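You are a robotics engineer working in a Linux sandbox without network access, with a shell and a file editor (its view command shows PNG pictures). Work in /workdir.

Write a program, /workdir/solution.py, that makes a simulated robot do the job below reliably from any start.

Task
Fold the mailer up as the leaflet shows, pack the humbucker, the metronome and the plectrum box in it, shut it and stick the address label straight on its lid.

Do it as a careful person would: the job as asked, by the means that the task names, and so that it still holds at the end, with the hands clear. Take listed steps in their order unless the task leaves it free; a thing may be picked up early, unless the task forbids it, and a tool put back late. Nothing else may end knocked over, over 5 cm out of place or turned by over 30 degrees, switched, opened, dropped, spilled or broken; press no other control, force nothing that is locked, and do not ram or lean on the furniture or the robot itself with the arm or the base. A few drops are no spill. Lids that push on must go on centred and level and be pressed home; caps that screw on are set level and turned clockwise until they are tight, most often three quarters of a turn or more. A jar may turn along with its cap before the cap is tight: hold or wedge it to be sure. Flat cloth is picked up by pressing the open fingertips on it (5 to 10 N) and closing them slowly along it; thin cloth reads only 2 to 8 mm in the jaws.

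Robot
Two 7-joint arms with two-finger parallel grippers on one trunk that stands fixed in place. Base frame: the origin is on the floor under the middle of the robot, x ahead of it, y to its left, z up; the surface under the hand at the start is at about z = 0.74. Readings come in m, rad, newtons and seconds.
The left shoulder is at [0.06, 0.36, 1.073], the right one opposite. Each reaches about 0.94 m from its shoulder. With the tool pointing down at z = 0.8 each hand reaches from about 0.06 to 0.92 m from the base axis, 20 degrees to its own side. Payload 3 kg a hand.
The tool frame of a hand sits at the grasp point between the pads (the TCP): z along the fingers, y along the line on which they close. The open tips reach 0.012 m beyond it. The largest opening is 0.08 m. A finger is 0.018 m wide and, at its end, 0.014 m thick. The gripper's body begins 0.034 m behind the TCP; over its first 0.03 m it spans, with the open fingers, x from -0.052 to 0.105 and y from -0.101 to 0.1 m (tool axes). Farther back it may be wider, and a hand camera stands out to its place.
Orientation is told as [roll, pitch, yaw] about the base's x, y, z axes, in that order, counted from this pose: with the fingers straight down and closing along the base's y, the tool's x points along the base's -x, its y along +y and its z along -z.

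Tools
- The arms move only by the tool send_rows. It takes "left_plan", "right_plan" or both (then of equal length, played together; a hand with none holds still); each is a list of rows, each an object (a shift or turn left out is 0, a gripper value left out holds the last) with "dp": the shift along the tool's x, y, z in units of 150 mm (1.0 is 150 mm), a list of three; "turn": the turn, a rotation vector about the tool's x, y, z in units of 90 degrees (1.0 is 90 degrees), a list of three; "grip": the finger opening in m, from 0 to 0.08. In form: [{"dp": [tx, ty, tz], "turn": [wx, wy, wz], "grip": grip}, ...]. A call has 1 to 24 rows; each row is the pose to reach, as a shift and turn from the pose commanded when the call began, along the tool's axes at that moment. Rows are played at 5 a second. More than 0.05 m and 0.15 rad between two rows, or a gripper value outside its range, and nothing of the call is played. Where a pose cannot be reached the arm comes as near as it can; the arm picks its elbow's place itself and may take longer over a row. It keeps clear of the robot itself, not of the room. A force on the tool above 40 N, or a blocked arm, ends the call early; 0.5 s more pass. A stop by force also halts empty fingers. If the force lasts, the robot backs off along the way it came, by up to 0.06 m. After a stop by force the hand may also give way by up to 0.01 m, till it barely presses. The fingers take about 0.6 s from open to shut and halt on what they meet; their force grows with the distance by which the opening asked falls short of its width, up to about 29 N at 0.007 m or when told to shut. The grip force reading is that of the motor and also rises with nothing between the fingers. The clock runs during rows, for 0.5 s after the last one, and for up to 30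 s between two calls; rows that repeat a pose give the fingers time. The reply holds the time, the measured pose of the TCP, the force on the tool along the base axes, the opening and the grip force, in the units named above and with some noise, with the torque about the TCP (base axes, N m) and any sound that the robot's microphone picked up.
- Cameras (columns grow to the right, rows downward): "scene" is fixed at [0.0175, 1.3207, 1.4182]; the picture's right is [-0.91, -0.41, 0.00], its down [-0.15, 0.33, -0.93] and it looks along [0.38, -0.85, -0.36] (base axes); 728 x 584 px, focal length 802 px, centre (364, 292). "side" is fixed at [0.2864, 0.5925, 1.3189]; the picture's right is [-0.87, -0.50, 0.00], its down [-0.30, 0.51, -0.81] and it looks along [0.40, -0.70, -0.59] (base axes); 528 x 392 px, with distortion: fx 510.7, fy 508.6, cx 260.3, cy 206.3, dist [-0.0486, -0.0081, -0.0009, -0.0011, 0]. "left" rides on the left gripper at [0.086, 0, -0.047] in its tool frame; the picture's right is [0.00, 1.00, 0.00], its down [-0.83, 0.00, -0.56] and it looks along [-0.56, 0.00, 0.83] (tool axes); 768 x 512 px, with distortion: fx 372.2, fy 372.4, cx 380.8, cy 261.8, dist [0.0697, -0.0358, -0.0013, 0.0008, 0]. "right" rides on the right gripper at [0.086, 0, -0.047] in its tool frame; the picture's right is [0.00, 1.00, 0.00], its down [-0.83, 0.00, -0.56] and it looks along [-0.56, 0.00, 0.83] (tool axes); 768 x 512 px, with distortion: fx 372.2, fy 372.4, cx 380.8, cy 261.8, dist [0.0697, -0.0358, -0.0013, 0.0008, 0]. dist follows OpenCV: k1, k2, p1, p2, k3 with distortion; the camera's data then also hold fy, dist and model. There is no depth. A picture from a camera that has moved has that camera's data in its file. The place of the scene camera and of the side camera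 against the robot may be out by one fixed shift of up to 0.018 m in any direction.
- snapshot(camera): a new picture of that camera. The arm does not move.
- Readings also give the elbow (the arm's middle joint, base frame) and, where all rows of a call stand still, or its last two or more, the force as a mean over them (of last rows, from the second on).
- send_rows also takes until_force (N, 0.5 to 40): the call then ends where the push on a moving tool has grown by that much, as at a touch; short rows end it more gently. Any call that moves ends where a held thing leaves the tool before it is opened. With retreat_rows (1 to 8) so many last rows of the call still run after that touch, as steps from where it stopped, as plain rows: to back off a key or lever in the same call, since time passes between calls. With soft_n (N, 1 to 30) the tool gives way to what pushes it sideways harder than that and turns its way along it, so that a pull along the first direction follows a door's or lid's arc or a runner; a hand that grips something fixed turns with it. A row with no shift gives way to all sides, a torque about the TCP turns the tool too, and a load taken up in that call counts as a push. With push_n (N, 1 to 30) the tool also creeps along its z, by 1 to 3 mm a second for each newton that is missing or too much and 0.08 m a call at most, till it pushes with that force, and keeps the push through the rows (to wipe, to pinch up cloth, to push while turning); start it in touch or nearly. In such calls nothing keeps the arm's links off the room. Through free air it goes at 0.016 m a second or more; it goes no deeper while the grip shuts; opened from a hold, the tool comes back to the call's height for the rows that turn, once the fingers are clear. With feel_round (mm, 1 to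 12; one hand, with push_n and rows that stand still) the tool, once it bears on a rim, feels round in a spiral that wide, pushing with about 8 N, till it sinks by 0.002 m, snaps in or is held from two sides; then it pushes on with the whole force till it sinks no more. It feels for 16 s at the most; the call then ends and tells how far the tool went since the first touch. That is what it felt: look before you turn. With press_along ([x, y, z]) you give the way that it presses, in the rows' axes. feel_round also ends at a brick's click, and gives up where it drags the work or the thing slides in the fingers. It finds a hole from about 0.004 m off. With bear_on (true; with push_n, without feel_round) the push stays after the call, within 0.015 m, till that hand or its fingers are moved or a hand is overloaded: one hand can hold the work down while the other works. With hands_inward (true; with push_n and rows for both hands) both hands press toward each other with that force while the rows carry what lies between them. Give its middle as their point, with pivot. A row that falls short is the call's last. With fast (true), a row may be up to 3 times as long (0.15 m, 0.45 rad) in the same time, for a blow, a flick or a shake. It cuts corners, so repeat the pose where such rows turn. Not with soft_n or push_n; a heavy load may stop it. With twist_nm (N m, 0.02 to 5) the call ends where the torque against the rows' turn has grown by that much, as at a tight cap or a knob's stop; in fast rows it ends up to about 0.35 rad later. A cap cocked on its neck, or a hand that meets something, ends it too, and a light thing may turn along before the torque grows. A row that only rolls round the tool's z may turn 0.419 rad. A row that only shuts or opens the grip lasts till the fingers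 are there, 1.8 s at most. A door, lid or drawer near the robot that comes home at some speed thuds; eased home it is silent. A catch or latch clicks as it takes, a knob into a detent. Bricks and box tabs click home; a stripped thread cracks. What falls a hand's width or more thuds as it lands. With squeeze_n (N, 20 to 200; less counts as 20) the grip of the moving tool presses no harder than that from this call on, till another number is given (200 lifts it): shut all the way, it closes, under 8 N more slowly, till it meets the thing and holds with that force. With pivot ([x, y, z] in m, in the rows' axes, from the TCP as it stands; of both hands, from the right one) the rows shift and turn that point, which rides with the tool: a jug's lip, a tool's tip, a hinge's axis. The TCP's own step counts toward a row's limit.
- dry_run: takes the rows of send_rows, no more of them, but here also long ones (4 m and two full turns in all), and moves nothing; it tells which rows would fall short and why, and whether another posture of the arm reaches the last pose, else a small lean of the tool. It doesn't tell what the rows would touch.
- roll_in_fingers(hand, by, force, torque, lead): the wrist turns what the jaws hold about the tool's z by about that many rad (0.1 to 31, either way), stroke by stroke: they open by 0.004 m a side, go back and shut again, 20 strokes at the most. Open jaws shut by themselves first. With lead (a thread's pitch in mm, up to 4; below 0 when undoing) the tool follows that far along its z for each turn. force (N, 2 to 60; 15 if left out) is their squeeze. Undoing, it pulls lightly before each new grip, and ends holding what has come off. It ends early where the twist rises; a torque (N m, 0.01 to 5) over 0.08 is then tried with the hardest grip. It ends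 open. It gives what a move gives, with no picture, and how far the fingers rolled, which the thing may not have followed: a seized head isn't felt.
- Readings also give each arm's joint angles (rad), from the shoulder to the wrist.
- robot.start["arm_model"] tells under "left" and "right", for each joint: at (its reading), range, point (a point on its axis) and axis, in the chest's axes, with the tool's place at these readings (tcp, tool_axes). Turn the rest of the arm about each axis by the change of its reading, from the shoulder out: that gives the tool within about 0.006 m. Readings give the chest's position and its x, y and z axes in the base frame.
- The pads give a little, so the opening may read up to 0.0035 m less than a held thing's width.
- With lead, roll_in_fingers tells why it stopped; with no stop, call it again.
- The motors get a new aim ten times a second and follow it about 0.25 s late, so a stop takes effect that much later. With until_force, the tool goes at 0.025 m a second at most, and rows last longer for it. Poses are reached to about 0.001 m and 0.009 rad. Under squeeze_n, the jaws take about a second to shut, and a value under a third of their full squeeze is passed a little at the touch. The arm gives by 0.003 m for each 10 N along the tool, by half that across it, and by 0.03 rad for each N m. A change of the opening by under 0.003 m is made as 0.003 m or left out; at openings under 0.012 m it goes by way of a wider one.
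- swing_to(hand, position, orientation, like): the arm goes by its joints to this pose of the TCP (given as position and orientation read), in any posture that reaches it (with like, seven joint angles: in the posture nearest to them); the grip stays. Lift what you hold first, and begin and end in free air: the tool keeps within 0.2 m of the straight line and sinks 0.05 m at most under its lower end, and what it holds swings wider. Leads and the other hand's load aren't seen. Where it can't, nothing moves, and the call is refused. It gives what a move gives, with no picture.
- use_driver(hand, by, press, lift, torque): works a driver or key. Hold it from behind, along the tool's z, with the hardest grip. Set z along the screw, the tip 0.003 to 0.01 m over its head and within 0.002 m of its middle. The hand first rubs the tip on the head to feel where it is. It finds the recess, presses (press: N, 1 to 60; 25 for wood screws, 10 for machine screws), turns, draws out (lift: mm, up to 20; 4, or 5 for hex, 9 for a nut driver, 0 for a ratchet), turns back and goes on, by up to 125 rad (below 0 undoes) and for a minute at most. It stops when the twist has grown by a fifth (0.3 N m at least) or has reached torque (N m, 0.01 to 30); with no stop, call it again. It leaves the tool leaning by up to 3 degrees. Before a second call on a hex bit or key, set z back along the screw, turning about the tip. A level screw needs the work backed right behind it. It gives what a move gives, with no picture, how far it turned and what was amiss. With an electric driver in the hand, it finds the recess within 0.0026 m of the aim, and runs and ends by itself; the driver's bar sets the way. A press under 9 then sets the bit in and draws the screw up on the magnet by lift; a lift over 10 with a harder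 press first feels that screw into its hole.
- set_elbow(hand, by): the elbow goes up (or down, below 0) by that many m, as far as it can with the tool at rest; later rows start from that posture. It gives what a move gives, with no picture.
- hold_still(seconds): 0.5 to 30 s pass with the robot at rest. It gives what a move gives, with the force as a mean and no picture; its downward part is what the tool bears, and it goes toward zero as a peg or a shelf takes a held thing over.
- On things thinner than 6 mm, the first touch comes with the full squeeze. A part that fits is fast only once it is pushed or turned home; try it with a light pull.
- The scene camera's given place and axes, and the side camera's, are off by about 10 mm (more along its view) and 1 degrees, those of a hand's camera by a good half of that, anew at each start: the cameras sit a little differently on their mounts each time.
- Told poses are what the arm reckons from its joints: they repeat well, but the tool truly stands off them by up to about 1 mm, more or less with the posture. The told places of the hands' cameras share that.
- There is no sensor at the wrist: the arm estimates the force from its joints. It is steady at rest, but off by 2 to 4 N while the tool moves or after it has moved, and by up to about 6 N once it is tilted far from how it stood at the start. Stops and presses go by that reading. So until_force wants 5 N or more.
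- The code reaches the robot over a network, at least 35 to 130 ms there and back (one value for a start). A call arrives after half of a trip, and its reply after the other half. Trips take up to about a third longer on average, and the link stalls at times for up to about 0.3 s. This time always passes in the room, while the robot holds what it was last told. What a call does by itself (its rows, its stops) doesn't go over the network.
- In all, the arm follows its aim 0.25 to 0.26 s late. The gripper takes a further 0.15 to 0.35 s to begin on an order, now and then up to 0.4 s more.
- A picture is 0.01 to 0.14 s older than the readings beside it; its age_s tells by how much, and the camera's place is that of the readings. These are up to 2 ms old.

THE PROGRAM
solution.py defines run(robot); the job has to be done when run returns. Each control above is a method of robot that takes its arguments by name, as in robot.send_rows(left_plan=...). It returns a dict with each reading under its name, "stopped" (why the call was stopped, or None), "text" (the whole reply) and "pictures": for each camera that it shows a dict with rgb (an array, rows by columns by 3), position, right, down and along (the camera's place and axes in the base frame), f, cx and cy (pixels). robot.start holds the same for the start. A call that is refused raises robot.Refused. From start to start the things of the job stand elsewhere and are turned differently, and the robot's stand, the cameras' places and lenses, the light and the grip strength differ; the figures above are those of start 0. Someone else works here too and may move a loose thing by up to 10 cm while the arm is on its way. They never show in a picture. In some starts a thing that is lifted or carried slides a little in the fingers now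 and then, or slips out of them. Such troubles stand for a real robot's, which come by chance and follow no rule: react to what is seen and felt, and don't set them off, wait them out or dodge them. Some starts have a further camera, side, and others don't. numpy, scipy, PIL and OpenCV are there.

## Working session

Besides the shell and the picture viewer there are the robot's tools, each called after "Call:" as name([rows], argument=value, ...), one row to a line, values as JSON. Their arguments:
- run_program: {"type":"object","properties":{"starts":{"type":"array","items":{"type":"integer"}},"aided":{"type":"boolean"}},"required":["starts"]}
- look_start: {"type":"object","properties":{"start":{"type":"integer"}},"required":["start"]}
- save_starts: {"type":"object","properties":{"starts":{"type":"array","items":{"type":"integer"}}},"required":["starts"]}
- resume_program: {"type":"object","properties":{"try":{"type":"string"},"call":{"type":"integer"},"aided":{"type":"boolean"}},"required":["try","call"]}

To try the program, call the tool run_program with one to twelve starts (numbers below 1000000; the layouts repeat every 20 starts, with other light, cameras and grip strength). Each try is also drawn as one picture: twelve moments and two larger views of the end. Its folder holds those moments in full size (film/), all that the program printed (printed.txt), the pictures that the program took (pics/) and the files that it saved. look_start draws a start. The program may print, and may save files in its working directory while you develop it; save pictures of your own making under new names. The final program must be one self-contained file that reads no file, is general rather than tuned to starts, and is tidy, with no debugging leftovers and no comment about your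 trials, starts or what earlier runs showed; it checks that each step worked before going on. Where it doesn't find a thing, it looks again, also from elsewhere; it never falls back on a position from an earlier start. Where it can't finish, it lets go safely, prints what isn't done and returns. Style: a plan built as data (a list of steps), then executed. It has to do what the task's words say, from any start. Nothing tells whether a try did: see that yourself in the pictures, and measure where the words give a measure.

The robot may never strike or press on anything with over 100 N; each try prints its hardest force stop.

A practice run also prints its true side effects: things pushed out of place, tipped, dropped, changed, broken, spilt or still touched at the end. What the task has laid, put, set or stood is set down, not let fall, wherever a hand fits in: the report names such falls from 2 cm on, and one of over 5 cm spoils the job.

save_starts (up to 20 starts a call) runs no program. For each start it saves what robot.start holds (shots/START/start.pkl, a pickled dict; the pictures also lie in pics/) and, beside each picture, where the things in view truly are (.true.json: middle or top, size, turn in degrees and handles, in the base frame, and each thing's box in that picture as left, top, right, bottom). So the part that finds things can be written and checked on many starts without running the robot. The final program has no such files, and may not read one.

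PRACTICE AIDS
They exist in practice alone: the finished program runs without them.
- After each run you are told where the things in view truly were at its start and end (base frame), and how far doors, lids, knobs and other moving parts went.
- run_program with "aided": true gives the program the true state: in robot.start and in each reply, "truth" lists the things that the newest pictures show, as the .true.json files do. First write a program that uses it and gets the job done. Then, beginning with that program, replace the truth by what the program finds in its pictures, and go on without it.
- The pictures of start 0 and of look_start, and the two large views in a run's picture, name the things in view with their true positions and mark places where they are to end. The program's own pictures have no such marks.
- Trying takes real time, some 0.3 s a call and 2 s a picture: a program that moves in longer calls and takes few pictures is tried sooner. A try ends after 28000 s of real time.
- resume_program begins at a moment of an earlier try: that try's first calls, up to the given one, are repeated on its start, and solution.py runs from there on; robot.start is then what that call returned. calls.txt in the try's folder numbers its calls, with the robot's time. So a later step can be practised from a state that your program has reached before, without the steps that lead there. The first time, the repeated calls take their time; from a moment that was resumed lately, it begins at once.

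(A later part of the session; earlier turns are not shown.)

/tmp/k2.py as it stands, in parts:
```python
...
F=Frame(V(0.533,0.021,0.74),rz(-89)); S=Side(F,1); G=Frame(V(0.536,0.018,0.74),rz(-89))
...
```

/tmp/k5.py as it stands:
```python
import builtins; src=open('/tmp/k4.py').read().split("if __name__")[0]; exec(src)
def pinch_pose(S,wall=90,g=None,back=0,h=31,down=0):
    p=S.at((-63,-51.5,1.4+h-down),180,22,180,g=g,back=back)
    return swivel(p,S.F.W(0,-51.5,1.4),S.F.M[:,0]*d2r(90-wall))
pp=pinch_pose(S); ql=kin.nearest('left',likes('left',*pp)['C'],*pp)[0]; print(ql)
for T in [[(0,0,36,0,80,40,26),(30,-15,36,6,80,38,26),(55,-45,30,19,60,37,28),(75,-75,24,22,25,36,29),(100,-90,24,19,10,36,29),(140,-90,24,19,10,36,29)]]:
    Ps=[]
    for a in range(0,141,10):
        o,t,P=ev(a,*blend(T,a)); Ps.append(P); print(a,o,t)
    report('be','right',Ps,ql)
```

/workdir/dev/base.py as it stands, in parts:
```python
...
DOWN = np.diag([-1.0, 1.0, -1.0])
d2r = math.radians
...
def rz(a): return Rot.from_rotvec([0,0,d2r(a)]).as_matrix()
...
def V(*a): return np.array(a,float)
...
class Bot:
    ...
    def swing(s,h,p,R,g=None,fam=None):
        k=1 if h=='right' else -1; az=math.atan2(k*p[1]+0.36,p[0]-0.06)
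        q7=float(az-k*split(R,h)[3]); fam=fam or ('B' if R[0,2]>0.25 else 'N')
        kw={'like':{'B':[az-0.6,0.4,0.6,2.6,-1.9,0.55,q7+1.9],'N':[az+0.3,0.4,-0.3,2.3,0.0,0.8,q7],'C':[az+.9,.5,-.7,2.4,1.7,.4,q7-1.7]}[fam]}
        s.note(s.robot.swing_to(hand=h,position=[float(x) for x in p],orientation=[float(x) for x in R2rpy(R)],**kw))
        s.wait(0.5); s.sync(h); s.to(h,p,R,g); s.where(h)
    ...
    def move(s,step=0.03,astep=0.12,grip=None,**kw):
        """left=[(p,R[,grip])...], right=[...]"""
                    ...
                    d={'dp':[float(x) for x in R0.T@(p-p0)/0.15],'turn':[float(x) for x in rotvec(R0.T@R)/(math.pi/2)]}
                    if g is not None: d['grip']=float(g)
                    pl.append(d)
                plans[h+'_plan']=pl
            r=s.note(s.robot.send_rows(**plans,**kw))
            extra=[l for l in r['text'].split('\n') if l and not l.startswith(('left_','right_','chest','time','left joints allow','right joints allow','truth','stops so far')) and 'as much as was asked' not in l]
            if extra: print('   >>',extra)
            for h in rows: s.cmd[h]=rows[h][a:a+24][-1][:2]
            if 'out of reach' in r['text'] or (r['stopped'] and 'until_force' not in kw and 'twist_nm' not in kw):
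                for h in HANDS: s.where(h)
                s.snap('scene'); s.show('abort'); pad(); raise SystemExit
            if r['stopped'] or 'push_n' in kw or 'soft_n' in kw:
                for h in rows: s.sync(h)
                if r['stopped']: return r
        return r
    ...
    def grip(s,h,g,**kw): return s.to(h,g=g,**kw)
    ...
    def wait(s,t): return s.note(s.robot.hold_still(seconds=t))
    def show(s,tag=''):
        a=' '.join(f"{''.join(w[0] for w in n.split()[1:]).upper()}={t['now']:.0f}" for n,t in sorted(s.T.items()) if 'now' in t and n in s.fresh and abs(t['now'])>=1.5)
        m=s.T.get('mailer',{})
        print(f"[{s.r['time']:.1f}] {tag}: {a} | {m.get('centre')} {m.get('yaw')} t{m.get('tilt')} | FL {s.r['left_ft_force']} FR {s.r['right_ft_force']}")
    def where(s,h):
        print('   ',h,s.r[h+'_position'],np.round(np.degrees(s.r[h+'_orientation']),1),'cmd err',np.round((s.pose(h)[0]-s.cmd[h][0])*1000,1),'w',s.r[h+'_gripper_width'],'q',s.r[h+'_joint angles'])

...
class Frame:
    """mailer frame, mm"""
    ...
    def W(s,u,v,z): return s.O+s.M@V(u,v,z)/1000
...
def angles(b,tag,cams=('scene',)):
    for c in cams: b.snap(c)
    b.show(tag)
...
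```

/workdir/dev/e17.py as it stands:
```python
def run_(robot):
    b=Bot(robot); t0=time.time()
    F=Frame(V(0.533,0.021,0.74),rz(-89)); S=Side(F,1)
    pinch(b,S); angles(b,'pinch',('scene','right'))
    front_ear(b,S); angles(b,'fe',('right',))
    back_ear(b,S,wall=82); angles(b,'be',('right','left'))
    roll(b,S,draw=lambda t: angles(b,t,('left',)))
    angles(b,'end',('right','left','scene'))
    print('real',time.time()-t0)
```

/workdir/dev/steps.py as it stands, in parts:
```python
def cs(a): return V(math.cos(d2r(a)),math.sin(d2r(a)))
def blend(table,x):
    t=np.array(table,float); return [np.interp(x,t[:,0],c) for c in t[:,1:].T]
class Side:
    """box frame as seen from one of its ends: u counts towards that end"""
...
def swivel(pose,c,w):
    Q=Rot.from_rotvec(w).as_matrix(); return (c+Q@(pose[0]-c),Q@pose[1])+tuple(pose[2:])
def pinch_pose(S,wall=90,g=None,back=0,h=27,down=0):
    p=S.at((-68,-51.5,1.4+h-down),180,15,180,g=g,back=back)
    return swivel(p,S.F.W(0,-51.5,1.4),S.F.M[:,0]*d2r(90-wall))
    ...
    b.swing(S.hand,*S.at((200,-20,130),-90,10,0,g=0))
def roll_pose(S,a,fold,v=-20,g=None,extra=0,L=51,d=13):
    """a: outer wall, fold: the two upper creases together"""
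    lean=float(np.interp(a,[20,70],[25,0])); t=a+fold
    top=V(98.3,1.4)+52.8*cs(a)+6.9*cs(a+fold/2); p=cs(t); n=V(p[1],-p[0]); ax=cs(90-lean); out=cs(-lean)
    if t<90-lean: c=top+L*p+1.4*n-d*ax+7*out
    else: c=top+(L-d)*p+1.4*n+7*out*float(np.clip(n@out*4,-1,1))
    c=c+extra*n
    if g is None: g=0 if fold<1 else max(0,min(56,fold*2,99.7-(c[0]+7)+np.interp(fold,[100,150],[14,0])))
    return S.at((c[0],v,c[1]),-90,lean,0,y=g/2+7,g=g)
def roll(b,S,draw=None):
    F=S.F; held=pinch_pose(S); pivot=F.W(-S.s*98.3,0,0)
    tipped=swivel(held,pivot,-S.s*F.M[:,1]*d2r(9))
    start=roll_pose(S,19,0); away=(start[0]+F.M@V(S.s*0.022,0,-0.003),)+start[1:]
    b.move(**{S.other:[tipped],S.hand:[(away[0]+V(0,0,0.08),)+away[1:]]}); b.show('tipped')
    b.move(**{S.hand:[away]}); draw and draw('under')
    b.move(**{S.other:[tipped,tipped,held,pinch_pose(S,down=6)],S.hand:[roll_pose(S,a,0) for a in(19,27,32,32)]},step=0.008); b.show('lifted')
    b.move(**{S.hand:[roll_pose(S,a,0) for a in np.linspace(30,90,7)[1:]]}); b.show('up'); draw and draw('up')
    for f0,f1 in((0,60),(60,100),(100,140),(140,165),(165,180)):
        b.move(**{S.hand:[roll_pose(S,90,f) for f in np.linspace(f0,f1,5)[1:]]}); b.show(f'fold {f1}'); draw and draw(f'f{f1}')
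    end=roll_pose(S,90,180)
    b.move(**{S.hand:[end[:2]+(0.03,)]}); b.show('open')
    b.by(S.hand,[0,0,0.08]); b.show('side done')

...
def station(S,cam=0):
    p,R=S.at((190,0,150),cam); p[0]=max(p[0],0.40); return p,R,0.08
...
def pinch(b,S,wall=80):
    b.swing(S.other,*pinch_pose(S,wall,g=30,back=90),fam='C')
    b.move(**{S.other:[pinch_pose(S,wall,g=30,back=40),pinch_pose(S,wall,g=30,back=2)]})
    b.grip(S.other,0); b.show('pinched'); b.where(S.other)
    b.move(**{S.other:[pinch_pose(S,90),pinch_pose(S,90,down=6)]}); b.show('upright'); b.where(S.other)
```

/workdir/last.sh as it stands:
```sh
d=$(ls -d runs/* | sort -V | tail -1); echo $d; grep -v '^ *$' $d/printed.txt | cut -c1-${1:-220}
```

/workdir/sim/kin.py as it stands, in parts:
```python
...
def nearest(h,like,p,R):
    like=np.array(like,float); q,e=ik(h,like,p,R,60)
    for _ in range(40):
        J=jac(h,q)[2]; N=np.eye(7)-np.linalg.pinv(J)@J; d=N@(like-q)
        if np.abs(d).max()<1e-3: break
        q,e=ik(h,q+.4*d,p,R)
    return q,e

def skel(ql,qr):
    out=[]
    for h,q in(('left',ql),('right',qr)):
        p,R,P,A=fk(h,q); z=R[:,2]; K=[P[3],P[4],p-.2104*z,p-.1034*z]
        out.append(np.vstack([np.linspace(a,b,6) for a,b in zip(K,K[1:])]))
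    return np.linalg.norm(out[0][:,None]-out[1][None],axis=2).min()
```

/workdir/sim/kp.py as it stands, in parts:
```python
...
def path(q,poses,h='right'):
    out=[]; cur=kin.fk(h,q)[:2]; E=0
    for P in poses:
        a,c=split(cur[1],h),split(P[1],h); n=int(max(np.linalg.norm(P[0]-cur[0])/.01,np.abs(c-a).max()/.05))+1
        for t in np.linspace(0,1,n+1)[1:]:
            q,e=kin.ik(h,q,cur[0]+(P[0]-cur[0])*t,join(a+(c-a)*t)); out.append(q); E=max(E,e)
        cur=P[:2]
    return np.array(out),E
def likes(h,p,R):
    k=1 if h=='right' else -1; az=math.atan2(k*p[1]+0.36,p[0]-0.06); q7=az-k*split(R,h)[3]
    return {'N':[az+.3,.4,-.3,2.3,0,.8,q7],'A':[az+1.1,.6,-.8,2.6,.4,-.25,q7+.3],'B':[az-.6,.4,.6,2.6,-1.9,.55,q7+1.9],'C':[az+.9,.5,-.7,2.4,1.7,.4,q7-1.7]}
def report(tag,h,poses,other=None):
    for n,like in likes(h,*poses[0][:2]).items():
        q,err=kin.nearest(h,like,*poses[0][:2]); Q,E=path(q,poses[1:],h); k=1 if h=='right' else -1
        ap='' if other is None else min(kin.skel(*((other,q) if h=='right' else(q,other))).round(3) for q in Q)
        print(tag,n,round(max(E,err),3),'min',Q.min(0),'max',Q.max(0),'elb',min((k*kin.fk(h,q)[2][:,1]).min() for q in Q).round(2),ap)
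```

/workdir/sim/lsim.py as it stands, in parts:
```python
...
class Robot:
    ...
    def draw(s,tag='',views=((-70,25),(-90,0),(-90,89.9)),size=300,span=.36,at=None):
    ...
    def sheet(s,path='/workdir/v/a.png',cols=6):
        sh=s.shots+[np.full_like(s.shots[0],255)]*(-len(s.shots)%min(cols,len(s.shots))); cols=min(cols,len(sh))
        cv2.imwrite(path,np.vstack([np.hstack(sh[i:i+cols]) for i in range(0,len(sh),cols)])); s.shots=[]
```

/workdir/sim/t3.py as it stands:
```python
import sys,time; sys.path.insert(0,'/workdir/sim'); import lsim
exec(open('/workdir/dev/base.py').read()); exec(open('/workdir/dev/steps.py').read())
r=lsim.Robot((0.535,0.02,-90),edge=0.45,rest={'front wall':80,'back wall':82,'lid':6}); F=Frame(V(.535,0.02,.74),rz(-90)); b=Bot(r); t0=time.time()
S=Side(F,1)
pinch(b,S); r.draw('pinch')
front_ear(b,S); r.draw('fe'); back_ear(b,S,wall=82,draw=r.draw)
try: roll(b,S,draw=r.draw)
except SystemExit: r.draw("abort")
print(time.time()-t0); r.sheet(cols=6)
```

```bash
cd /workdir; cat >> /tmp/k5.py <<'E'
np.set_printoptions(precision=3)
def sk(h,q):
    p,R,P,A=kin.fk(h,q); z=R[:,2]; return np.array([P[3],P[4],p-.2104*z,p-.1034*z])
for fam in 'NC':
    q=kin.nearest('right',likes('right',*Ps[0][:2])[fam],*Ps[0][:2])[0]; Q,E=path(q,Ps[1:]); d=[kin.skel(ql,q) for q in Q]; i=np.argmin(d)
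    print(fam,i,len(Q),Q[i]); print(np.hstack([sk('left',ql),sk('right',Q[i])]))
for fam in 'NA':
    q=kin.nearest('left',likes('left',*pp)[fam],*pp)[0]; print(fam,q); print(sk('left',q)); report('be','right',Ps,q)
E
python /tmp/k5.py | tail -32
```

```text
be N 0.0 min [-0.01  0.63  0.26  1.91  0.94 -0.13 -2.21] max [ 0.13  0.73  0.52  2.1   2.35  0.54 -1.95] elb -0.36 0.223
be A 0.0 min [ 0.54  0.56 -0.27  1.87  1.3   0.14 -2.25] max [ 0.65  0.74  0.01  2.15  2.05  0.79 -1.25] elb -0.36 0.196
be B 0.0 min [-0.87  1.07  0.85  1.89 -2.03  0.14 -0.83] max [-0.72  1.47  1.15  2.19 -1.1   0.63  1.63] elb -0.6 0.241
be C 0.0 min [ 0.85  0.61 -0.64  1.86  1.52  0.35 -2.28] max [ 1.04  0.85 -0.42  2.18  2.03  1.   -1.1 ] elb -0.36 0.198
N 40 41 [ 0.106  0.717  0.508  1.912  2.351 -0.125 -1.955]
[[ 0.169  0.153  1.301  0.316 -0.292  1.264]
 [ 0.413  0.116  0.995  0.518 -0.08   1.002]
 [ 0.484  0.166  0.979  0.491 -0.154  0.962]
 [ 0.484  0.126  0.879  0.525 -0.111  0.87 ]]
C 40 41 [ 1.026  0.635 -0.425  2.12   1.915  0.347 -1.098]
[[ 0.169  0.153  1.301  0.218 -0.165  1.283]
 [ 0.413  0.116  0.995  0.449 -0.078  0.978]
 [ 0.484  0.166  0.979  0.491 -0.154  0.962]
 [ 0.484  0.126  0.879  0.525 -0.111  0.87 ]]
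N [ 0.452  0.443  0.143  2.356  1.109  0.29  -2.059]
[[0.243 0.258 1.323]
 [0.406 0.127 0.991]
 [0.484 0.166 0.979]
 [0.484 0.126 0.879]]
be N 0.0 min [-0.01   0.628  0.264  1.906  0.937 -0.125 -2.212] max [ 0.133  0.729  0.524  2.097  2.354  0.541 -1.955] elb -0.36 0.236
be A 0.0 min [ 0.535  0.559 -0.268  1.87   1.3    0.144 -2.25 ] max [ 0.647  0.736  0.013  2.147  2.05   0.791 -1.252] elb -0.36 0.208
be B 0.0 min [-0.875  1.075  0.851  1.888 -2.032  0.135 -0.832] max [-0.722  1.467  1.147  2.189 -1.095  0.634  1.627] elb -0.6 0.241
be C 0.0 min [ 0.847  0.606 -0.636  1.86   1.516  0.347 -2.285] max [ 1.043  0.847 -0.425  2.184  2.032  1.001 -1.098] elb -0.36 0.21
A [ 1.069  0.499 -0.476  2.323  1.388  0.528 -2.191]
[[0.197 0.189 1.315]
 [0.412 0.118 0.995]
 [0.484 0.166 0.979]
 [0.484 0.126 0.879]]
be N 0.0 min [-0.01   0.628  0.264  1.906  0.937 -0.125 -2.212] max [ 0.133  0.729  0.524  2.097  2.354  0.541 -1.955] elb -0.36 0.225
be A 0.0 min [ 0.535  0.559 -0.268  1.87   1.3    0.144 -2.25 ] max [ 0.647  0.736  0.013  2.147  2.05   0.791 -1.252] elb -0.36 0.198
be B 0.0 min [-0.875  1.075  0.851  1.888 -2.032  0.135 -0.832] max [-0.722  1.467  1.147  2.189 -1.095  0.634  1.627] elb -0.6 0.241
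be C 0.0 min [ 0.847  0.606 -0.636  1.86   1.516  0.347 -2.285] max [ 1.043  0.847 -0.425  2.184  2.032  1.001 -1.098] elb -0.36 0.2
```

```bash
cd /workdir; python - <<'E'
s=open('dev/steps.py').read()
a=s.index('def pinch_pose'); b=s.index('def roll_pose')
s=s[:a]+'''def pinch_pose(S,wall=90,g=None,back=0,h=31,down=0):
    p=S.at((-63,-51.5,1.4+h-down),180,22,180,g=g,back=back)
    return swivel(p,S.F.W(0,-51.5,1.4),S.F.M[:,0]*d2r(90-wall))
def front_ear(b,S,top=148,dwell=3):
    def at(a,off=0,z=27):
        d=cs(a); n=V(d[1],-d[0]); c=V(95,-51.5)+31*d+n*(1.4+off+7*abs(n[0])+9*abs(n[1]))
        return S.at((*c,z),-90,y=47,g=80)
    b.move(**{S.hand:[at(0,8,90),at(0,8)]+[at(a) for a in np.linspace(0,top,10)]})
    b.wait(dwell); b.show('front ear top')
    b.move(**{S.hand:[at(a) for a in np.linspace(top,75,4)[1:]]+[at(75,6,90)]}); b.show('front ear')
BACK_EAR=[(0,0,36,0,80,40,26,14),(30,-15,36,6,80,38,26,12),(55,-45,30,19,60,37,28,10),(75,-75,24,22,25,36,29,8),(100,-90,24,20,10,36,29,8),(150,-90,24,21,10,36,29,10)]
def back_ear(b,S,wall=80,top=145,dwell=6,draw=None):
    up=V(0,*cs(wall)); inn=V(0,*cs(wall+90))
    def at(a,d=(0,0,0),back=0):
        cam,lu,lv,g,r,h,off=blend(BACK_EAR,a); c,s=cs(a)
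        return S.at(V(95,51.5,1.4)+(V(c,0,0)+inn*s)*r+up*h+(V(s,0,0)-inn*c)*off+d,cam,math.hypot(lu,lv),math.degrees(math.atan2(-lv,lu)),y=g/2+7,g=g,back=back)
    b.swing(S.hand,*at(0,(35,0,90))); b.move(**{S.hand:[at(0,(35,10,0)),at(0,(0,10,0))]}); draw and draw('be0')
    for a0,a1 in((0,45),(45,100),(100,top)):
        b.move(**{S.hand:[at(a) for a in np.linspace(a0,a1,4)[1:]]}); draw and draw(f'be{a1}'); b.show(f'back ear {a1}'); b.where(S.hand)
    b.wait(dwell); b.show('back ear top')
    b.move(**{S.hand:[at(100),at(85),at(85,(15,0,0)),at(85,(15,0,0),70)]}); b.show('back ear')
    b.swing(S.hand,*S.at((200,-20,130),-90,10,0,g=0))
'''+s[b:]
s=s.replace("pinch_pose(S,90,down=6)","pinch_pose(S,90,down=5)").replace("pinch_pose(S,down=6)","pinch_pose(S,down=5)")
open('dev/steps.py','w').write(s)
E
sed -i 's/wall=82/wall=80/' sim/t3.py dev/e17.py; python sim/t3.py 2>&1 | cut -c1-220
```

```text
    left [0.4617, 0.1212, 0.865] [ 10.9 -21.6 -94.1] cmd err [ 0.  -0.  -0.1] w 0.0303 q [1.474, 0.219, -0.859, 2.551, 1.409, 0.369, -2.276]
[4.6] pinched: BW=82 FW=79 L=6 | [0.5349, 0.0202, 0.7418] -90.1 t0 | FL [0.1, -0.0, -0.2] FR [0.0, 0.0, 0.0]
    left [0.4759, 0.0883, 0.7847] [ 10.9 -21.6 -94.1] cmd err [ 0.   0.1 -0. ] w 0.0026 q [1.368, 0.567, -0.704, 2.363, 1.773, 0.502, -2.478]
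[5.4] upright: BW=82 FW=90 L=6 | [0.535, 0.02, 0.7415] -90.1 t0 | FL [-0.7, 3.4, 16.8] FR [0.0, 0.0, 0.0]
    left [0.4836, 0.088, 0.7845] [ -0.2 -22.  -90.1] cmd err [0.1 0.5 6. ] w 0.0026 q [1.294, 0.596, -0.705, 2.311, 1.503, 0.655, -2.227]
[10.6] front ear top: BW=82 FW=90 L=6 RFE=148 | [0.5345, 0.0205, 0.7415] -89.9 t0 | FL [-2.2, 2.3, 11.0] FR [1.6, -1.2, 0.6]
[12.1] front ear: BW=82 FW=90 L=6 RFE=78 | [0.5344, 0.0202, 0.7415] -90.1 t0 | FL [-1.2, 1.7, 12.6] FR [0.0, 0.0, 0.0]
    right [0.6519, -0.157, 0.8643] [ -0.1 -36.1  90.2] cmd err [0.1 0.1 0. ] w 0.08 q [0.204, 0.511, 0.021, 1.965, 0.954, 0.767, -2.095]
   !! t=17.8 {('left:body', 'lid'): np.float64(0.3)}
[17.8] back ear 45: BW=87 FW=90 L=5 RBE=37 RFE=78 | [0.5344, 0.02, 0.7415] -90.2 t0 | FL [-1.2, 2.4, 10.4] FR [1.0, -1.3, -0.4]
    right [0.605, -0.1371, 0.7771] [  7.  -34.6  54.5] cmd err [ 0.1 -0.5 -0.1] w 0.0678 q [0.215, 0.608, 0.178, 2.086, 1.521, 0.339, -2.099]
   !! t=20.1 {('left:body', 'lid'): np.float64(0.2)}
[20.1] back ear 100: BW=83 FW=90 L=6 RBE=98 RFE=78 | [0.5352, 0.0205, 0.7416] -89.7 t0 | FL [-0.7, -0.7, 6.6] FR [0.6, -2.4, -0.1]
    right [0.5522, -0.0928, 0.7816] [ 25.1 -19.1  -5. ] cmd err [ 0.1 -0.4 -0.2] w 0.0097 q [0.216, 0.617, 0.368, 2.048, 2.167, 0.0, -1.702]
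   ?? t=20.9 {'apart': 0.203}
[20.9] back ear 145: BW=76 FW=90 L=6 RBE=137 RFE=78 | [0.5363, 0.0216, 0.7414] -88.8 t0 | FL [-0.9, 2.9, 14.4] FR [-1.2, -2.5, 1.4]
    right [0.56, -0.0671, 0.7806] [ 25.3 -20.4  -4.6] cmd err [-0.  -0.2  0.2] w 0.0098 q [0.294, 0.654, 0.329, 1.973, 2.213, -0.018, -1.714]
[21.5] back ear top: BW=75 FW=90 L=6 RBE=135 RFE=78 | [0.5366, 0.0216, 0.7414] -88.7 t0 | FL [-0.9, 0.7, 6.4] FR [-1.1, -1.0, 1.1]
[23.2] back ear: BW=82 FW=90 L=6 RBE=73 RFE=78 | [0.535, 0.0204, 0.7415] -89.8 t0 | FL [-1.1, 0.8, 5.5] FR [0.0, 0.0, 0.0]
    right [0.515, -0.1821, 0.8819] [10.  0. -0.] cmd err [-0.  -0.   0.1] w -0.0012 q [0.591, 0.146, -0.227, 2.464, 0.41, 0.508, 0.011]
[26.7] tipped: BW=82 FW=90 LIW=2 LOW=3 LWT=3 L=6 RBE=73 RFE=78 | [0.535, 0.0225, 0.758] -90.1 t7 | FL [-0.6, -0.8, 1.4] FR [0.0, 0.0, 0.0]
[29.6] lifted: BW=82 FW=89 L=6 RBE=73 RFE=78 RIW=8 ROW=24 RWT=9 | [0.5356, 0.0206, 0.7414] -90.0 t0 | FL [-1.8, 2.2, 3.4] FR [0.1, -1.9, -0.2]
[31.0] up: BW=79 FW=90 L=6 RBE=87 RFE=89 RIW=9 ROW=81 RWT=10 | [0.5353, 0.0208, 0.7415] -89.9 t0 | FL [-0.9, 2.0, 5.7] FR [-0.6, -1.3, 0.3]
[32.1] fold 60: BW=80 FW=90 L=6 RBE=89 RFE=89 RIW=13 ROW=89 RWT=44 | [0.5351, 0.0208, 0.7415] -89.9 t0 | FL [-0.8, 2.0, 2.7] FR [-0.0, -0.5, 2.9]
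   ?? t=33.1 {'apart': 0.197}
[33.1] fold 100: BW=81 FW=90 L=6 RBE=90 RFE=89 RIW=32 ROW=89 RWT=65 | [0.535, 0.0208, 0.7415] -89.9 t0 | FL [-0.6, 0.5, 2.4] FR [0.9, -0.8, 3.4]
   ?? t=34.2 {'apart': 0.193}
[34.2] fold 140: BW=82 FW=90 L=6 RBE=89 RFE=89 RIW=60 ROW=87 RWT=78 | [0.535, 0.0207, 0.7415] -89.9 t0 | FL [-1.3, 1.2, 4.5] FR [-0.1, 1.2, 3.5]
   ?? t=35.2 {'apart': 0.194}
[35.2] fold 165: BW=83 FW=90 L=6 RBE=89 RFE=89 RIW=85 ROW=88 RWT=79 | [0.5349, 0.0207, 0.7415] -90.0 t0 | FL [-1.3, 1.0, 4.4] FR [-0.2, -0.6, 4.2]
   ?? t=36.3 {'apart': 0.2}
[36.3] fold 180: BW=83 FW=90 L=6 RBE=89 RFE=89 RIW=105 ROW=89 RWT=71 | [0.5349, 0.0206, 0.7415] -90.0 t0 | FL [-0.8, 2.0, 3.8] FR [-0.4, 2.7, 7.3]
   ?? t=36.8 {'apart': 0.204}
[36.8] open: BW=83 FW=90 L=6 RBE=89 RFE=89 RIW=106 ROW=89 RWT=71 | [0.5348, 0.0206, 0.7415] -90.0 t0 | FL [-1.6, 0.9, 4.0] FR [0.0, 0.0, 0.0]
   ?? t=37.6 {'apart': 0.205}
[37.6] side done: BW=83 FW=90 L=6 RBE=89 RFE=89 RIW=105 ROW=89 RWT=71 | [0.5347, 0.0205, 0.7415] -90.1 t0 | FL [-1.4, 1.1, 4.3] FR [0.0, 0.0, 0.0]
11.802014589309692
```

```bash
cd /workdir; sed -i "s/if 'out of reach' in r\['text'\] or (r/if 'out of reach' in r['text'] and getattr(s,'lenient',0): [s.where(h) for h in HANDS]\n            elif 'out of reach' in r['text'] or (r/" dev/base.py; sed -i "s/b=Bot(robot); t0=time.time()/b=Bot(robot); t0=time.time(); b.lenient=1/; s/V(0.533,0.021,0.74)/V(0.534,0.019,0.74)/" dev/e17.py; cat dev/base.py dev/steps.py dev/e17.py > solution.py; python -c "import ast;ast.parse(open('solution.py').read())"
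```

```text
(no output)
```

Call:
resume_program(try="029_start1", call=52, aided=true)

```text
start 1: the program ran to its end; ended at 144 s after 18 calls; force stops 1, the hardest at 40 N; side effects: po label feed is still touched; po mailer front is still touched; picture: runs/032_start1/film.png
truly, at the start (base frame, m): mailer middle [0.521, -0.018, 0.741], turned -91.0 degrees; humbucker middle [0.586, 0.333, 0.75], turned 125.0 degrees; mailer inside top [0.525, -0.018, 0.743], turned -91.0 degrees; metronome middle [0.635, 0.217, 0.749], turned 26.0 degrees; plectrum box middle [0.737, 0.342, 0.749], turned 141.0 degrees; address label middle [0.647, -0.33, 0.816], turned -109.0 degrees; power lead middle [0.575, 0.472, 0.742]; power plug middle [0.687, 0.451, 0.745], turned 90.0 degrees; power plug middle [0.687, 0.493, 0.745], turned 90.0 degrees; patch lead middle [0.573, 0.558, 0.743]; patch plug middle [0.694, 0.537, 0.746], turned 90.0 degrees; mailer right back ear middle [0.594, -0.137, 0.741], turned to 0.0 degrees (shut 90.0, open 0.0); mailer right wall top middle [0.517, -0.172, 0.741], turned to 0.0 degrees (shut 90.0, open 0.0); mailer right inner wall middle [0.516, -0.201, 0.741], turned to 0.0 degrees (shut 90.0, open 0.0); mailer right lid wing middle [0.673, -0.128, 0.741], turned to 0.0 degrees (shut 90.0, open 0.0); patch plug middle [0.694, 0.579, 0.746], turned 90.0 degrees
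truly, at the end (base frame, m): mailer middle [0.536, 0.021, 0.742], turned -89.0 degrees; humbucker middle [0.586, 0.333, 0.75], turned 125.0 degrees; mailer inside top [0.54, 0.021, 0.743], turned -89.0 degrees; metronome middle [0.635, 0.218, 0.749], turned 26.0 degrees; plectrum box middle [0.737, 0.342, 0.749], turned 141.0 degrees; address label middle [0.647, -0.33, 0.816], turned -109.0 degrees; mailer left front ear middle [0.482, 0.137, 0.767], turned to -1.0 degrees (shut 90.0, open 0.0); mailer front wall middle [0.484, 0.02, 0.768], turned to 89.6 degrees (shut 90.0, open 0.0); mailer left outer wall middle [0.533, 0.146, 0.742], turned to 0.2 degrees (shut 90.0, open 0.0); mailer right lid wing middle [0.603, -0.084, 0.844], turned to 0.0 degrees (shut 90.0, open 0.0); mailer right back ear middle [0.595, -0.095, 0.766], turned to -0.9 degrees (shut 90.0, open 0.0); mailer left wall top middle [0.533, 0.176, 0.742], turned to -0.6 degrees (shut 90.0, open 0.0); mailer left back ear middle [0.59, 0.139, 0.766], turned to -0.9 degrees (shut 90.0, open 0.0); mailer back wall middle [0.593, 0.022, 0.768], turned to 79.0 degrees (shut 90.0, open 0.0); mailer left inner wall middle [0.532, 0.205, 0.742], turned to 0.6 degrees (shut 90.0, open 0.0); mailer left lid wing middle [0.598, 0.128, 0.844], turned to 0.0 degrees (shut 90.0, open 0.0)
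truly, parts that move: mailer right back ear turns from 90 (shut) to 0 (open) degrees: 0 at the start, -0.9 to 0 on the way, -0.9 at the end; mailer right wall top turns from 90 (shut) to 0 (open) degrees: 0 at the start, 0 to 0 on the way, 0 at the end; mailer right inner wall turns from 90 (shut) to 0 (open) degrees: 0 at the start, -0.1 to 0 on the way, -0 at the end; mailer right lid wing turns from 90 (shut) to 0 (open) degrees: 0 at the start, 0 to 0 on the way, 0 at the end; mailer left lid wing turns from 90 (shut) to 0 (open) degrees: 0 at the start, 0 to 0 on the way, 0 at the end; mailer left inner wall turns from 90 (shut) to 0 (open) degrees: 0.6 at the start, 0.6 to 0.6 on the way, 0.6 at the end; mailer left wall top turns from 90 (shut) to 0 (open) degrees: -0.6 at the start, -0.6 to -0.6 on the way, -0.6 at the end; mailer left back ear turns from 90 (shut) to 0 (open) degrees: -0.9 at the start, -0.9 to -0.9 on the way, -0.9 at the end
```

```bash
cd /workdir; ./last.sh 260
```

```text
runs/032_start1
    left [0.4591, 0.1187, 0.8651] [ 11.  -21.5 -93.1] cmd err [ 0.2 -0.2  0. ] w 0.0302 q [1.386, 0.195, -0.754, 2.557, 1.405, 0.323, -2.255]
[124.5] pinched: BW=81 FW=80 L=8 | [0.534, 0.021, 0.742] -89.0 t0 | FL [0.2, 0.7, 0.9] FR [-0.2, 0.0, 1.0]
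    left [0.4734, 0.0868, 0.7842] [ 11.1 -21.5 -93.1] cmd err [-0.3  0.6 -0.5] w 0.0029 q [1.307, 0.538, -0.63, 2.361, 1.78, 0.447, -2.485]
[125.7] upright: BW=80 FW=90 L=8 | [0.535, 0.02, 0.742] -89.0 t0 | FL [-3.5, 0.8, 18.2] FR [-0.6, -0.3, 1.0]
    left [0.4819, 0.0861, 0.7848] [  0.3 -21.8 -89. ] cmd err [0.6 0.5 6.3] w 0.0029 q [1.246, 0.548, -0.646, 2.325, 1.468, 0.597, -2.192]
[125.7] pinch: BW=80 FW=90 L=8 | [0.535, 0.02, 0.742] -89.0 t0 | FL [-3.5, 0.8, 18.2] FR [-0.6, -0.3, 1.0]
[135.8] front ear top: FW=90 RFE=154 | [0.536, 0.021, 0.742] -88.0 t0 | FL [-3.6, 1.6, 18.1] FR [0.5, 0.2, 0.6]
[137.5] front ear: FW=90 RFE=88 | [0.536, 0.021, 0.742] -89.0 t0 | FL [-3.2, 2.3, 18.2] FR [-0.5, -0.1, 0.8]
[137.5] fe: FW=90 RFE=88 | [0.536, 0.021, 0.742] -89.0 t0 | FL [-3.2, 2.3, 18.2] FR [-0.5, -0.1, 0.8]
    right [0.6542, -0.1561, 0.8647] [  0.  -36.1  91. ] cmd err [ 0.3 -0.1  0.4] w 0.0796 q [-0.11, 0.546, 0.363, 1.97, 0.738, 0.674, -1.986]
   >> ['stopped in row 4 (right hand): the force on the tool passed its limit at 40 N (the readings are from after the stop); the commanded pose is now the measured one']
    left [0.4827, 0.0862, 0.7849] [  0.3 -21.9 -88.8] cmd err [1.4 0.6 6.4] w 0.0029 q [1.241, 0.546, -0.642, 2.323, 1.471, 0.597, -2.194]
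    right [0.6581, -0.1548, 0.8255] [  0.  -35.6  90.7] cmd err [ -5.2 -34.   51.2] w 0.0796 q [-0.101, 0.639, 0.361, 1.937, 0.737, 0.618, -2.016]
[144.2] abort: BW=79 FW=90 | [0.536, 0.021, 0.742] -89.0 t0 | FL [-1.4, 0.8, 2.1] FR [-2.3, 0.3, 0.1]
```

```bash
cd /workdir; cat >> dev/steps.py <<'E'
def grasp_R(h,yaw):
    """tool down, closing across a thing whose long side points along yaw"""
    k=1 if h=='right' else -1; return rz(k*((k*yaw+60)%180-60))@DOWN
def shift_item(b,h,name,x,y,yaw):
    t=b.T[name]; p=V(*t['centre'][:2],0.757); R=grasp_R(h,t['yaw']); q=V(x,y,0.757); Q=grasp_R(h,yaw); up=V(0,0,0.03)
    b.move(**{h:[(V(*b.cmd[h][0][:2],0.97),b.cmd[h][1]),(V(*p[:2],0.97),R,0.07),(p+2*up,R),(p,R)]},step=0.045); b.grip(h,0); b.where(h)
    b.move(**{h:[(p+up,R),(q+up,Q),(q+V(0,0,.001),Q)]}); b.grip(h,0.06); b.move(**{h:[(V(x,y,0.97),Q)]},step=0.045)
E
cat > dev/e19.py <<'E'
def run_(robot):
    b=Bot(robot); t0=time.time(); b.lenient=1
    b.T['humbucker']={'centre':[0.586,0.333],'yaw':125}; b.T['metronome']={'centre':[0.635,0.218],'yaw':26}
    shift_item(b,'left','metronome',0.75,0.17,0); shift_item(b,'left','humbucker',0.75,0.25,0)
    F=Frame(V(0.534,0.019,0.74),rz(-89)); S=Side(F,-1)
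    b.swing('left',*station(S)); angles(b,'parked')
    pinch(b,S); angles(b,'pinch',('scene','left'))
    front_ear(b,S); angles(b,'fe',('left',))
    back_ear(b,S,wall=80); angles(b,'be',('left','scene'))
    roll(b,S,draw=lambda t: angles(b,t,('scene',)))
    angles(b,'end',('right','left','scene'))
    print('real',time.time()-t0)
E
cat > sim/t7.py <<'E'
import sys,time; sys.path.insert(0,'/workdir/sim'); import lsim
exec(open('/workdir/dev/base.py').read()); exec(open('/workdir/dev/steps.py').read())
r=lsim.Robot((0.535,0.02,-90),edge=0.45,rest={'front wall':80,'back wall':82,'lid':6},feeder=(0.66,-0.33,-109)); F=Frame(V(.535,0.02,.74),rz(-90)); b=Bot(r); t0=time.time()
S=Side(F,-1)
pinch(b,S); r.draw('pinch')
front_ear(b,S); r.draw('fe'); back_ear(b,S,wall=80,draw=r.draw)
try: roll(b,S,draw=r.draw)
except SystemExit: r.draw("abort")
print(time.time()-t0); r.sheet(cols=6)
E
python sim/t7.py 2>&1 | grep -E '\?\?|!!|abort|done|ear:' | cut -c1-200;  cat dev/base.py dev/steps.py dev/e19.py > solution.py
```

```text
[11.9] front ear: BW=82 FW=90 LFE=78 L=6 | [0.5344, 0.0203, 0.7415] -89.6 t0 | FL [0.0, 0.0, 0.0] FR [-1.0, -1.0, 12.6]
   !! t=17.6 {('lid', 'right:body'): np.float64(0.2)}
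   !! t=19.9 {('lid', 'right:body'): np.float64(0.1)}
   ?? t=20.7 {'apart': 0.208}
[23.0] back ear: BW=82 FW=90 LBE=73 LFE=78 L=6 | [0.5357, 0.0196, 0.7416] -90.4 t0 | FL [0.0, 0.0, 0.0] FR [-0.9, 0.1, 7.5]
   ?? t=32.9 {'apart': 0.197}
   ?? t=34.0 {'apart': 0.193}
   ?? t=35.0 {'apart': 0.194}
   ?? t=36.1 {'apart': 0.2}
   ?? t=36.6 {'apart': 0.204}
   ?? t=37.4 {'apart': 0.205}
[37.4] side done: BW=83 FW=90 LBE=89 LFE=89 LIW=105 LOW=89 LWT=71 L=6 | [0.5348, 0.0195, 0.7415] -90.0 t0 | FL [0.0, 0.0, 0.0] FR [-1.5, -0.8, 4.8]
```

Call:
resume_program(try="029_start1", call=52, aided=true)

```text
start 1: the program ran to its end; ended at 212 s after 63 calls; force stops 0; side effects: po mailer front is still touched; picture: runs/033_start1/film.png
truly, at the start (base frame, m): mailer middle [0.521, -0.018, 0.741], turned -91.0 degrees; humbucker middle [0.586, 0.333, 0.75], turned 125.0 degrees; mailer inside top [0.525, -0.018, 0.743], turned -91.0 degrees; metronome middle [0.635, 0.217, 0.749], turned 26.0 degrees; plectrum box middle [0.737, 0.342, 0.749], turned 141.0 degrees; address label middle [0.647, -0.33, 0.816], turned -109.0 degrees; power lead middle [0.575, 0.472, 0.742]; power plug middle [0.687, 0.451, 0.745], turned 90.0 degrees; power plug middle [0.687, 0.493, 0.745], turned 90.0 degrees; patch lead middle [0.573, 0.558, 0.743]; patch plug middle [0.694, 0.537, 0.746], turned 90.0 degrees; mailer right back ear middle [0.594, -0.137, 0.741], turned to 0.0 degrees (shut 90.0, open 0.0); mailer right wall top middle [0.517, -0.172, 0.741], turned to 0.0 degrees (shut 90.0, open 0.0); mailer right inner wall middle [0.516, -0.201, 0.741], turned to 0.0 degrees (shut 90.0, open 0.0); mailer right lid wing middle [0.673, -0.128, 0.741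], turned to 0.0 degrees (shut 90.0, open 0.0); patch plug middle [0.694, 0.579, 0.746], turned 90.0 degrees
truly, at the end (base frame, m): mailer middle [0.535, 0.02, 0.742], turned -89.0 degrees; humbucker middle [0.75, 0.249, 0.75], turned -180.0 degrees; mailer inside top [0.539, 0.02, 0.743], turned -89.0 degrees; metronome middle [0.75, 0.169, 0.749], turned 0.0 degrees; plectrum box middle [0.737, 0.342, 0.749], turned 141.0 degrees; address label middle [0.647, -0.33, 0.816], turned -109.0 degrees; mailer right front ear middle [0.485, -0.098, 0.767], turned to -1.0 degrees (shut 90.0, open 0.0); mailer left inner wall middle [0.533, 0.13, 0.801], turned to 64.1 degrees (shut 90.0, open 0.0); mailer front wall middle [0.484, 0.019, 0.768], turned to 89.5 degrees (shut 90.0, open 0.0); mailer left wall top middle [0.533, 0.153, 0.786], turned to 37.0 degrees (shut 90.0, open 0.0); mailer left front ear middle [0.504, 0.116, 0.767], turned to 87.4 degrees (shut 90.0, open 0.0); mailer right outer wall middle [0.537, -0.105, 0.742], turned to 0.8 degrees (shut 90.0, open 0.0); mailer left outer wall middle [0.533, 0.136, 0.762], turned to 50.2 degrees (shut 90.0, open 0.0); mailer left lid wing middle [0.603, 0.127, 0.843], turned to 0.0 degrees (shut 90.0, open 0.0); mailer left back ear middle [0.569, 0.118, 0.771], turned to 83.8 degrees (shut 90.0, open 0.0); mailer right wall top middle [0.538, -0.135, 0.742], turned to 1.2 degrees (shut 90.0, open 0.0)
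truly, parts that move: mailer right back ear turns from 90 (shut) to 0 (open) degrees: 0 at the start, -0.9 to 0 on the way, -0.8 at the end; mailer right wall top turns from 90 (shut) to 0 (open) degrees: 0 at the start, 0 to 1.7 on the way, 1.2 at the end; mailer right inner wall turns from 90 (shut) to 0 (open) degrees: 0 at the start, -0.1 to 0.1 on the way, 0.1 at the end; mailer right lid wing turns from 90 (shut) to 0 (open) degrees: 0 at the start, 0 to 0 on the way, 0 at the end; mailer left lid wing turns from 90 (shut) to 0 (open) degrees: 0 at the start, 0 to 0 on the way, 0 at the end; mailer left inner wall turns from 90 (shut) to 0 (open) degrees: 0.6 at the start, 0.6 to 121.7 on the way, 64.1 at the end; mailer left wall top turns from 90 (shut) to 0 (open) degrees: -0.6 at the start, -0.6 to 72.2 on the way, 37 at the end; mailer left back ear turns from 90 (shut) to 0 (open) degrees: -0.9 at the start, -0.9 to 143.9 on the way, 83.8 at the end
```

```bash
cd /workdir; ./last.sh 260
```

```text
runs/033_start1
    left [0.6356, 0.2176, 0.7569] [-0.1  0.1 25.9] cmd err [ 0.6 -0.4 -0.1] w 0.0395 q [-0.012, 0.686, 0.237, 2.005, -0.319, 0.485, 0.909]
    left [0.5867, 0.3329, 0.7566] [  0.1   0.  -54.9] cmd err [ 0.7 -0.1 -0.4] w 0.0378 q [-0.339, 0.59, 0.33, 2.236, -0.501, 0.386, -0.552]
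    left [0.5313, 0.2094, 0.9021] [  0.1   0.  -89.1] cmd err [0.6 0.4 0.1] w 0.0798 q [0.789, 0.134, -0.473, 2.414, 0.106, 0.607, -1.321]
[144.8] parked:  | [0.533, 0.021, 0.742] -89.0 t0 | FL [0.1, 1.9, 1.6] FR [0.1, 2.1, -0.6]
    right [0.4619, -0.0837, 0.865] [-11.1 -21.6  94.7] cmd err [-0.6 -0.2 -0.1] w 0.0298 q [1.424, 0.251, -0.738, 2.496, 1.403, 0.344, -2.206]
[152.1] pinched: BW=81 FW=80 L=8 | [0.534, 0.021, 0.742] -89.0 t0 | FL [-0.6, 2.3, 1.9] FR [-0.3, -0.5, 1.5]
    right [0.476, -0.0504, 0.784] [-11.1 -21.6  94.7] cmd err [-0.1 -0.1 -0.7] w 0.0029 q [1.335, 0.574, -0.609, 2.299, 1.744, 0.44, -2.409]
[153.2] upright: BW=80 FW=90 L=8 | [0.534, 0.021, 0.742] -89.0 t0 | FL [-0.6, 2.6, 1.9] FR [-3.7, -1.5, 15.2]
    right [0.4841, -0.0498, 0.7846] [  0.  -21.9  90.6] cmd err [ 0.4 -0.4  6.1] w 0.0027 q [1.274, 0.585, -0.63, 2.258, 1.44, 0.609, -2.128]
[153.2] pinch: BW=80 FW=90 L=8 | [0.534, 0.021, 0.742] -89.0 t0 | FL [-0.6, 2.6, 1.9] FR [-3.7, -1.5, 15.2]
[163.8] front ear top: FW=90 LFE=154 | [0.536, 0.02, 0.742] -90.0 t0 | FL [1.1, 3.3, -0.1] FR [-2.6, -0.7, 14.5]
[165.5] front ear: FW=90 LFE=87 | [0.536, 0.021, 0.742] -90.0 t0 | FL [0.1, 1.3, 2.0] FR [-2.4, -1.3, 14.2]
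[165.5] fe: FW=90 LFE=87 | [0.536, 0.021, 0.742] -90.0 t0 | FL [0.1, 1.3, 2.0] FR [-2.4, -1.3, 14.2]
    left [0.6476, 0.1975, 0.8648] [  0.3 -35.8 -89.2] cmd err [-0.1 -0.6  0.5] w 0.0798 q [-0.162, 0.504, 0.344, 2.028, 0.768, 0.682, -2.04]
[174.8] back ear 45: FW=92 LBE=41 LFE=87 | [0.535, 0.021, 0.743] -89.0 t2 | FL [0.0, 2.0, -0.4] FR [-2.4, -1.2, 14.8]
    left [0.6015, 0.1769, 0.7766] [ -6.7 -34.5 -53.9] cmd err [ 0.4  0.1 -0.6] w 0.0672 q [-0.211, 0.656, 0.553, 2.15, 1.332, 0.171, -2.093]
[177.9] back ear 100: FW=90 LBE=104 LFE=87 | [0.535, 0.021, 0.742] -89.0 t0 | FL [3.1, 2.5, 2.3] FR [-2.5, -0.8, 14.0]
    left [0.5497, 0.1315, 0.7817] [-24.8 -19.7   5.3] cmd err [ 0.5 -0.2 -0.1] w 0.0101 q [-0.031, 0.644, 0.51, 2.039, 2.473, -0.049, -2.15]
[179.2] back ear 145: BW=76 FW=90 LBE=144 LFE=87 | [0.535, 0.021, 0.742] -89.0 t0 | FL [0.9, 1.1, 1.7] FR [-1.8, -1.1, 13.7]
    left [0.5579, 0.1063, 0.78] [-25.2 -20.4   5.4] cmd err [ 0.4 -0.  -0.4] w 0.0103 q [0.068, 0.665, 0.454, 1.981, 2.492, -0.049, -2.124]
[185.7] back ear top: BW=76 FW=90 LBE=143 LFE=87 | [0.535, 0.021, 0.742] -89.0 t0 | FL [1.1, 1.4, 1.6] FR [-2.4, -0.8, 14.0]
[188.5] back ear: FW=90 LBE=84 LFE=87 | [0.535, 0.021, 0.742] -89.0 t0 | FL [-1.0, 2.1, 0.7] FR [-1.7, -0.8, 13.3]
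    left [0.5096, 0.2215, 0.8821] [-9.9 -0.3  1.2] cmd err [-0.9  0.8  0.3] w 0.0 q [0.173, 0.103, 0.11, 2.525, 0.335, 0.48, 0.007]
[195.0] be: BW=74 FW=90 | [0.535, 0.021, 0.742] -89.0 t0 | FL [1.4, -0.5, -1.0] FR [-2.1, -0.7, 13.4]
[196.4] tipped: BW=74 FW=90 ROW=3 RWT=2 | [0.534, 0.017, 0.75] -89.0 t4 | FL [-0.3, 1.8, 2.8] FR [0.8, -1.4, 0.5]
[197.5] under: BW=74 FW=90 ROW=3 RWT=2 | [0.534, 0.017, 0.75] -89.0 t4 | FL [-1.0, 0.8, 3.0] FR [-0.6, -0.6, 1.1]
[199.9] lifted: FW=90 LBE=84 LFE=87 LIW=17 LOW=8 LWT=22 | [0.535, 0.018, 0.741] -89.0 t0 | FL [-0.1, 5.1, -0.3] FR [-2.4, -5.7, 14.7]
[201.6] up: FW=90 LBE=84 LFE=87 LIW=16 LOW=62 LWT=38 | [0.535, 0.019, 0.742] -89.0 t0 | FL [2.0, 3.0, 3.5] FR [-2.1, -4.6, 14.7]
[201.6] up: FW=90 LBE=84 LFE=87 LIW=16 LOW=62 LWT=38 | [0.535, 0.019, 0.742] -89.0 t0 | FL [2.0, 3.0, 3.5] FR [-2.1, -4.6, 14.7]
[203.4] fold 60: FW=90 LBE=85 LFE=88 LIW=16 LOW=77 LWT=61 | [0.535, 0.019, 0.741] -89.0 t0 | FL [-0.4, 1.2, 2.3] FR [-2.4, -4.6, 13.2]
[203.4] f60: FW=90 LBE=85 LFE=88 LIW=16 LOW=77 LWT=61 | [0.535, 0.019, 0.741] -89.0 t0 | FL [-0.4, 1.2, 2.3] FR [-2.4, -4.6, 13.2]
[205.1] fold 100: FW=90 LBE=98 LFE=89 LIW=26 LOW=89 LWT=72 | [0.535, 0.019, 0.741] -89.0 t0 | FL [-0.4, 1.4, 3.7] FR [-1.4, -4.0, 12.4]
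[205.1] f100: FW=90 LBE=98 LFE=89 LIW=26 LOW=89 LWT=72 | [0.535, 0.019, 0.741] -89.0 t0 | FL [-0.4, 1.4, 3.7] FR [-1.4, -4.0, 12.4]
[206.5] fold 140: FW=90 LBE=89 LFE=89 LIW=78 LOW=88 LWT=61 | [0.535, 0.019, 0.741] -89.0 t0 | FL [0.7, -1.6, 2.7] FR [-1.7, -4.2, 12.3]
[206.5] f140: FW=90 LBE=89 LFE=89 LIW=78 LOW=88 LWT=61 | [0.535, 0.019, 0.741] -89.0 t0 | FL [0.7, -1.6, 2.7] FR [-1.7, -4.2, 12.3]
[207.9] fold 165: FW=90 LBE=91 LFE=90 LIW=105 LOW=90 LWT=54 | [0.535, 0.019, 0.741] -89.0 t0 | FL [-4.2, 1.3, 16.7] FR [-0.8, -3.4, 11.7]
[207.9] f165: FW=90 LBE=91 LFE=90 LIW=105 LOW=90 LWT=54 | [0.535, 0.019, 0.741] -89.0 t0 | FL [-4.2, 1.3, 16.7] FR [-0.8, -3.4, 11.7]
[209.8] fold 180: FW=90 LBE=90 LFE=90 LIW=122 LOW=90 LWT=54 | [0.535, 0.019, 0.741] -89.0 t0 | FL [-1.6, -1.0, 13.8] FR [-1.1, -2.9, 11.8]
[209.8] f180: FW=90 LBE=90 LFE=90 LIW=122 LOW=90 LWT=54 | [0.535, 0.019, 0.741] -89.0 t0 | FL [-1.6, -1.0, 13.8] FR [-1.1, -2.9, 11.8]
[211.2] open: FW=90 LBE=89 LFE=90 LIW=116 LOW=90 LWT=43 | [0.535, 0.02, 0.741] -89.0 t0 | FL [0.7, -1.6, 3.2] FR [-1.1, -2.0, 12.4]
[212.3] side done: FW=90 LBE=84 LFE=87 LIW=64 LOW=50 LWT=37 | [0.535, 0.02, 0.742] -89.0 t0 | FL [1.5, -0.9, 0.3] FR [-0.3, -2.5, 12.2]
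[212.3] end: FW=90 LBE=84 LFE=87 LIW=64 LOW=50 LWT=37 | [0.535, 0.02, 0.742] -89.0 t0 | FL [1.5, -0.9, 0.3] FR [-0.3, -2.5, 12.2]
real 196.76731181144714
```

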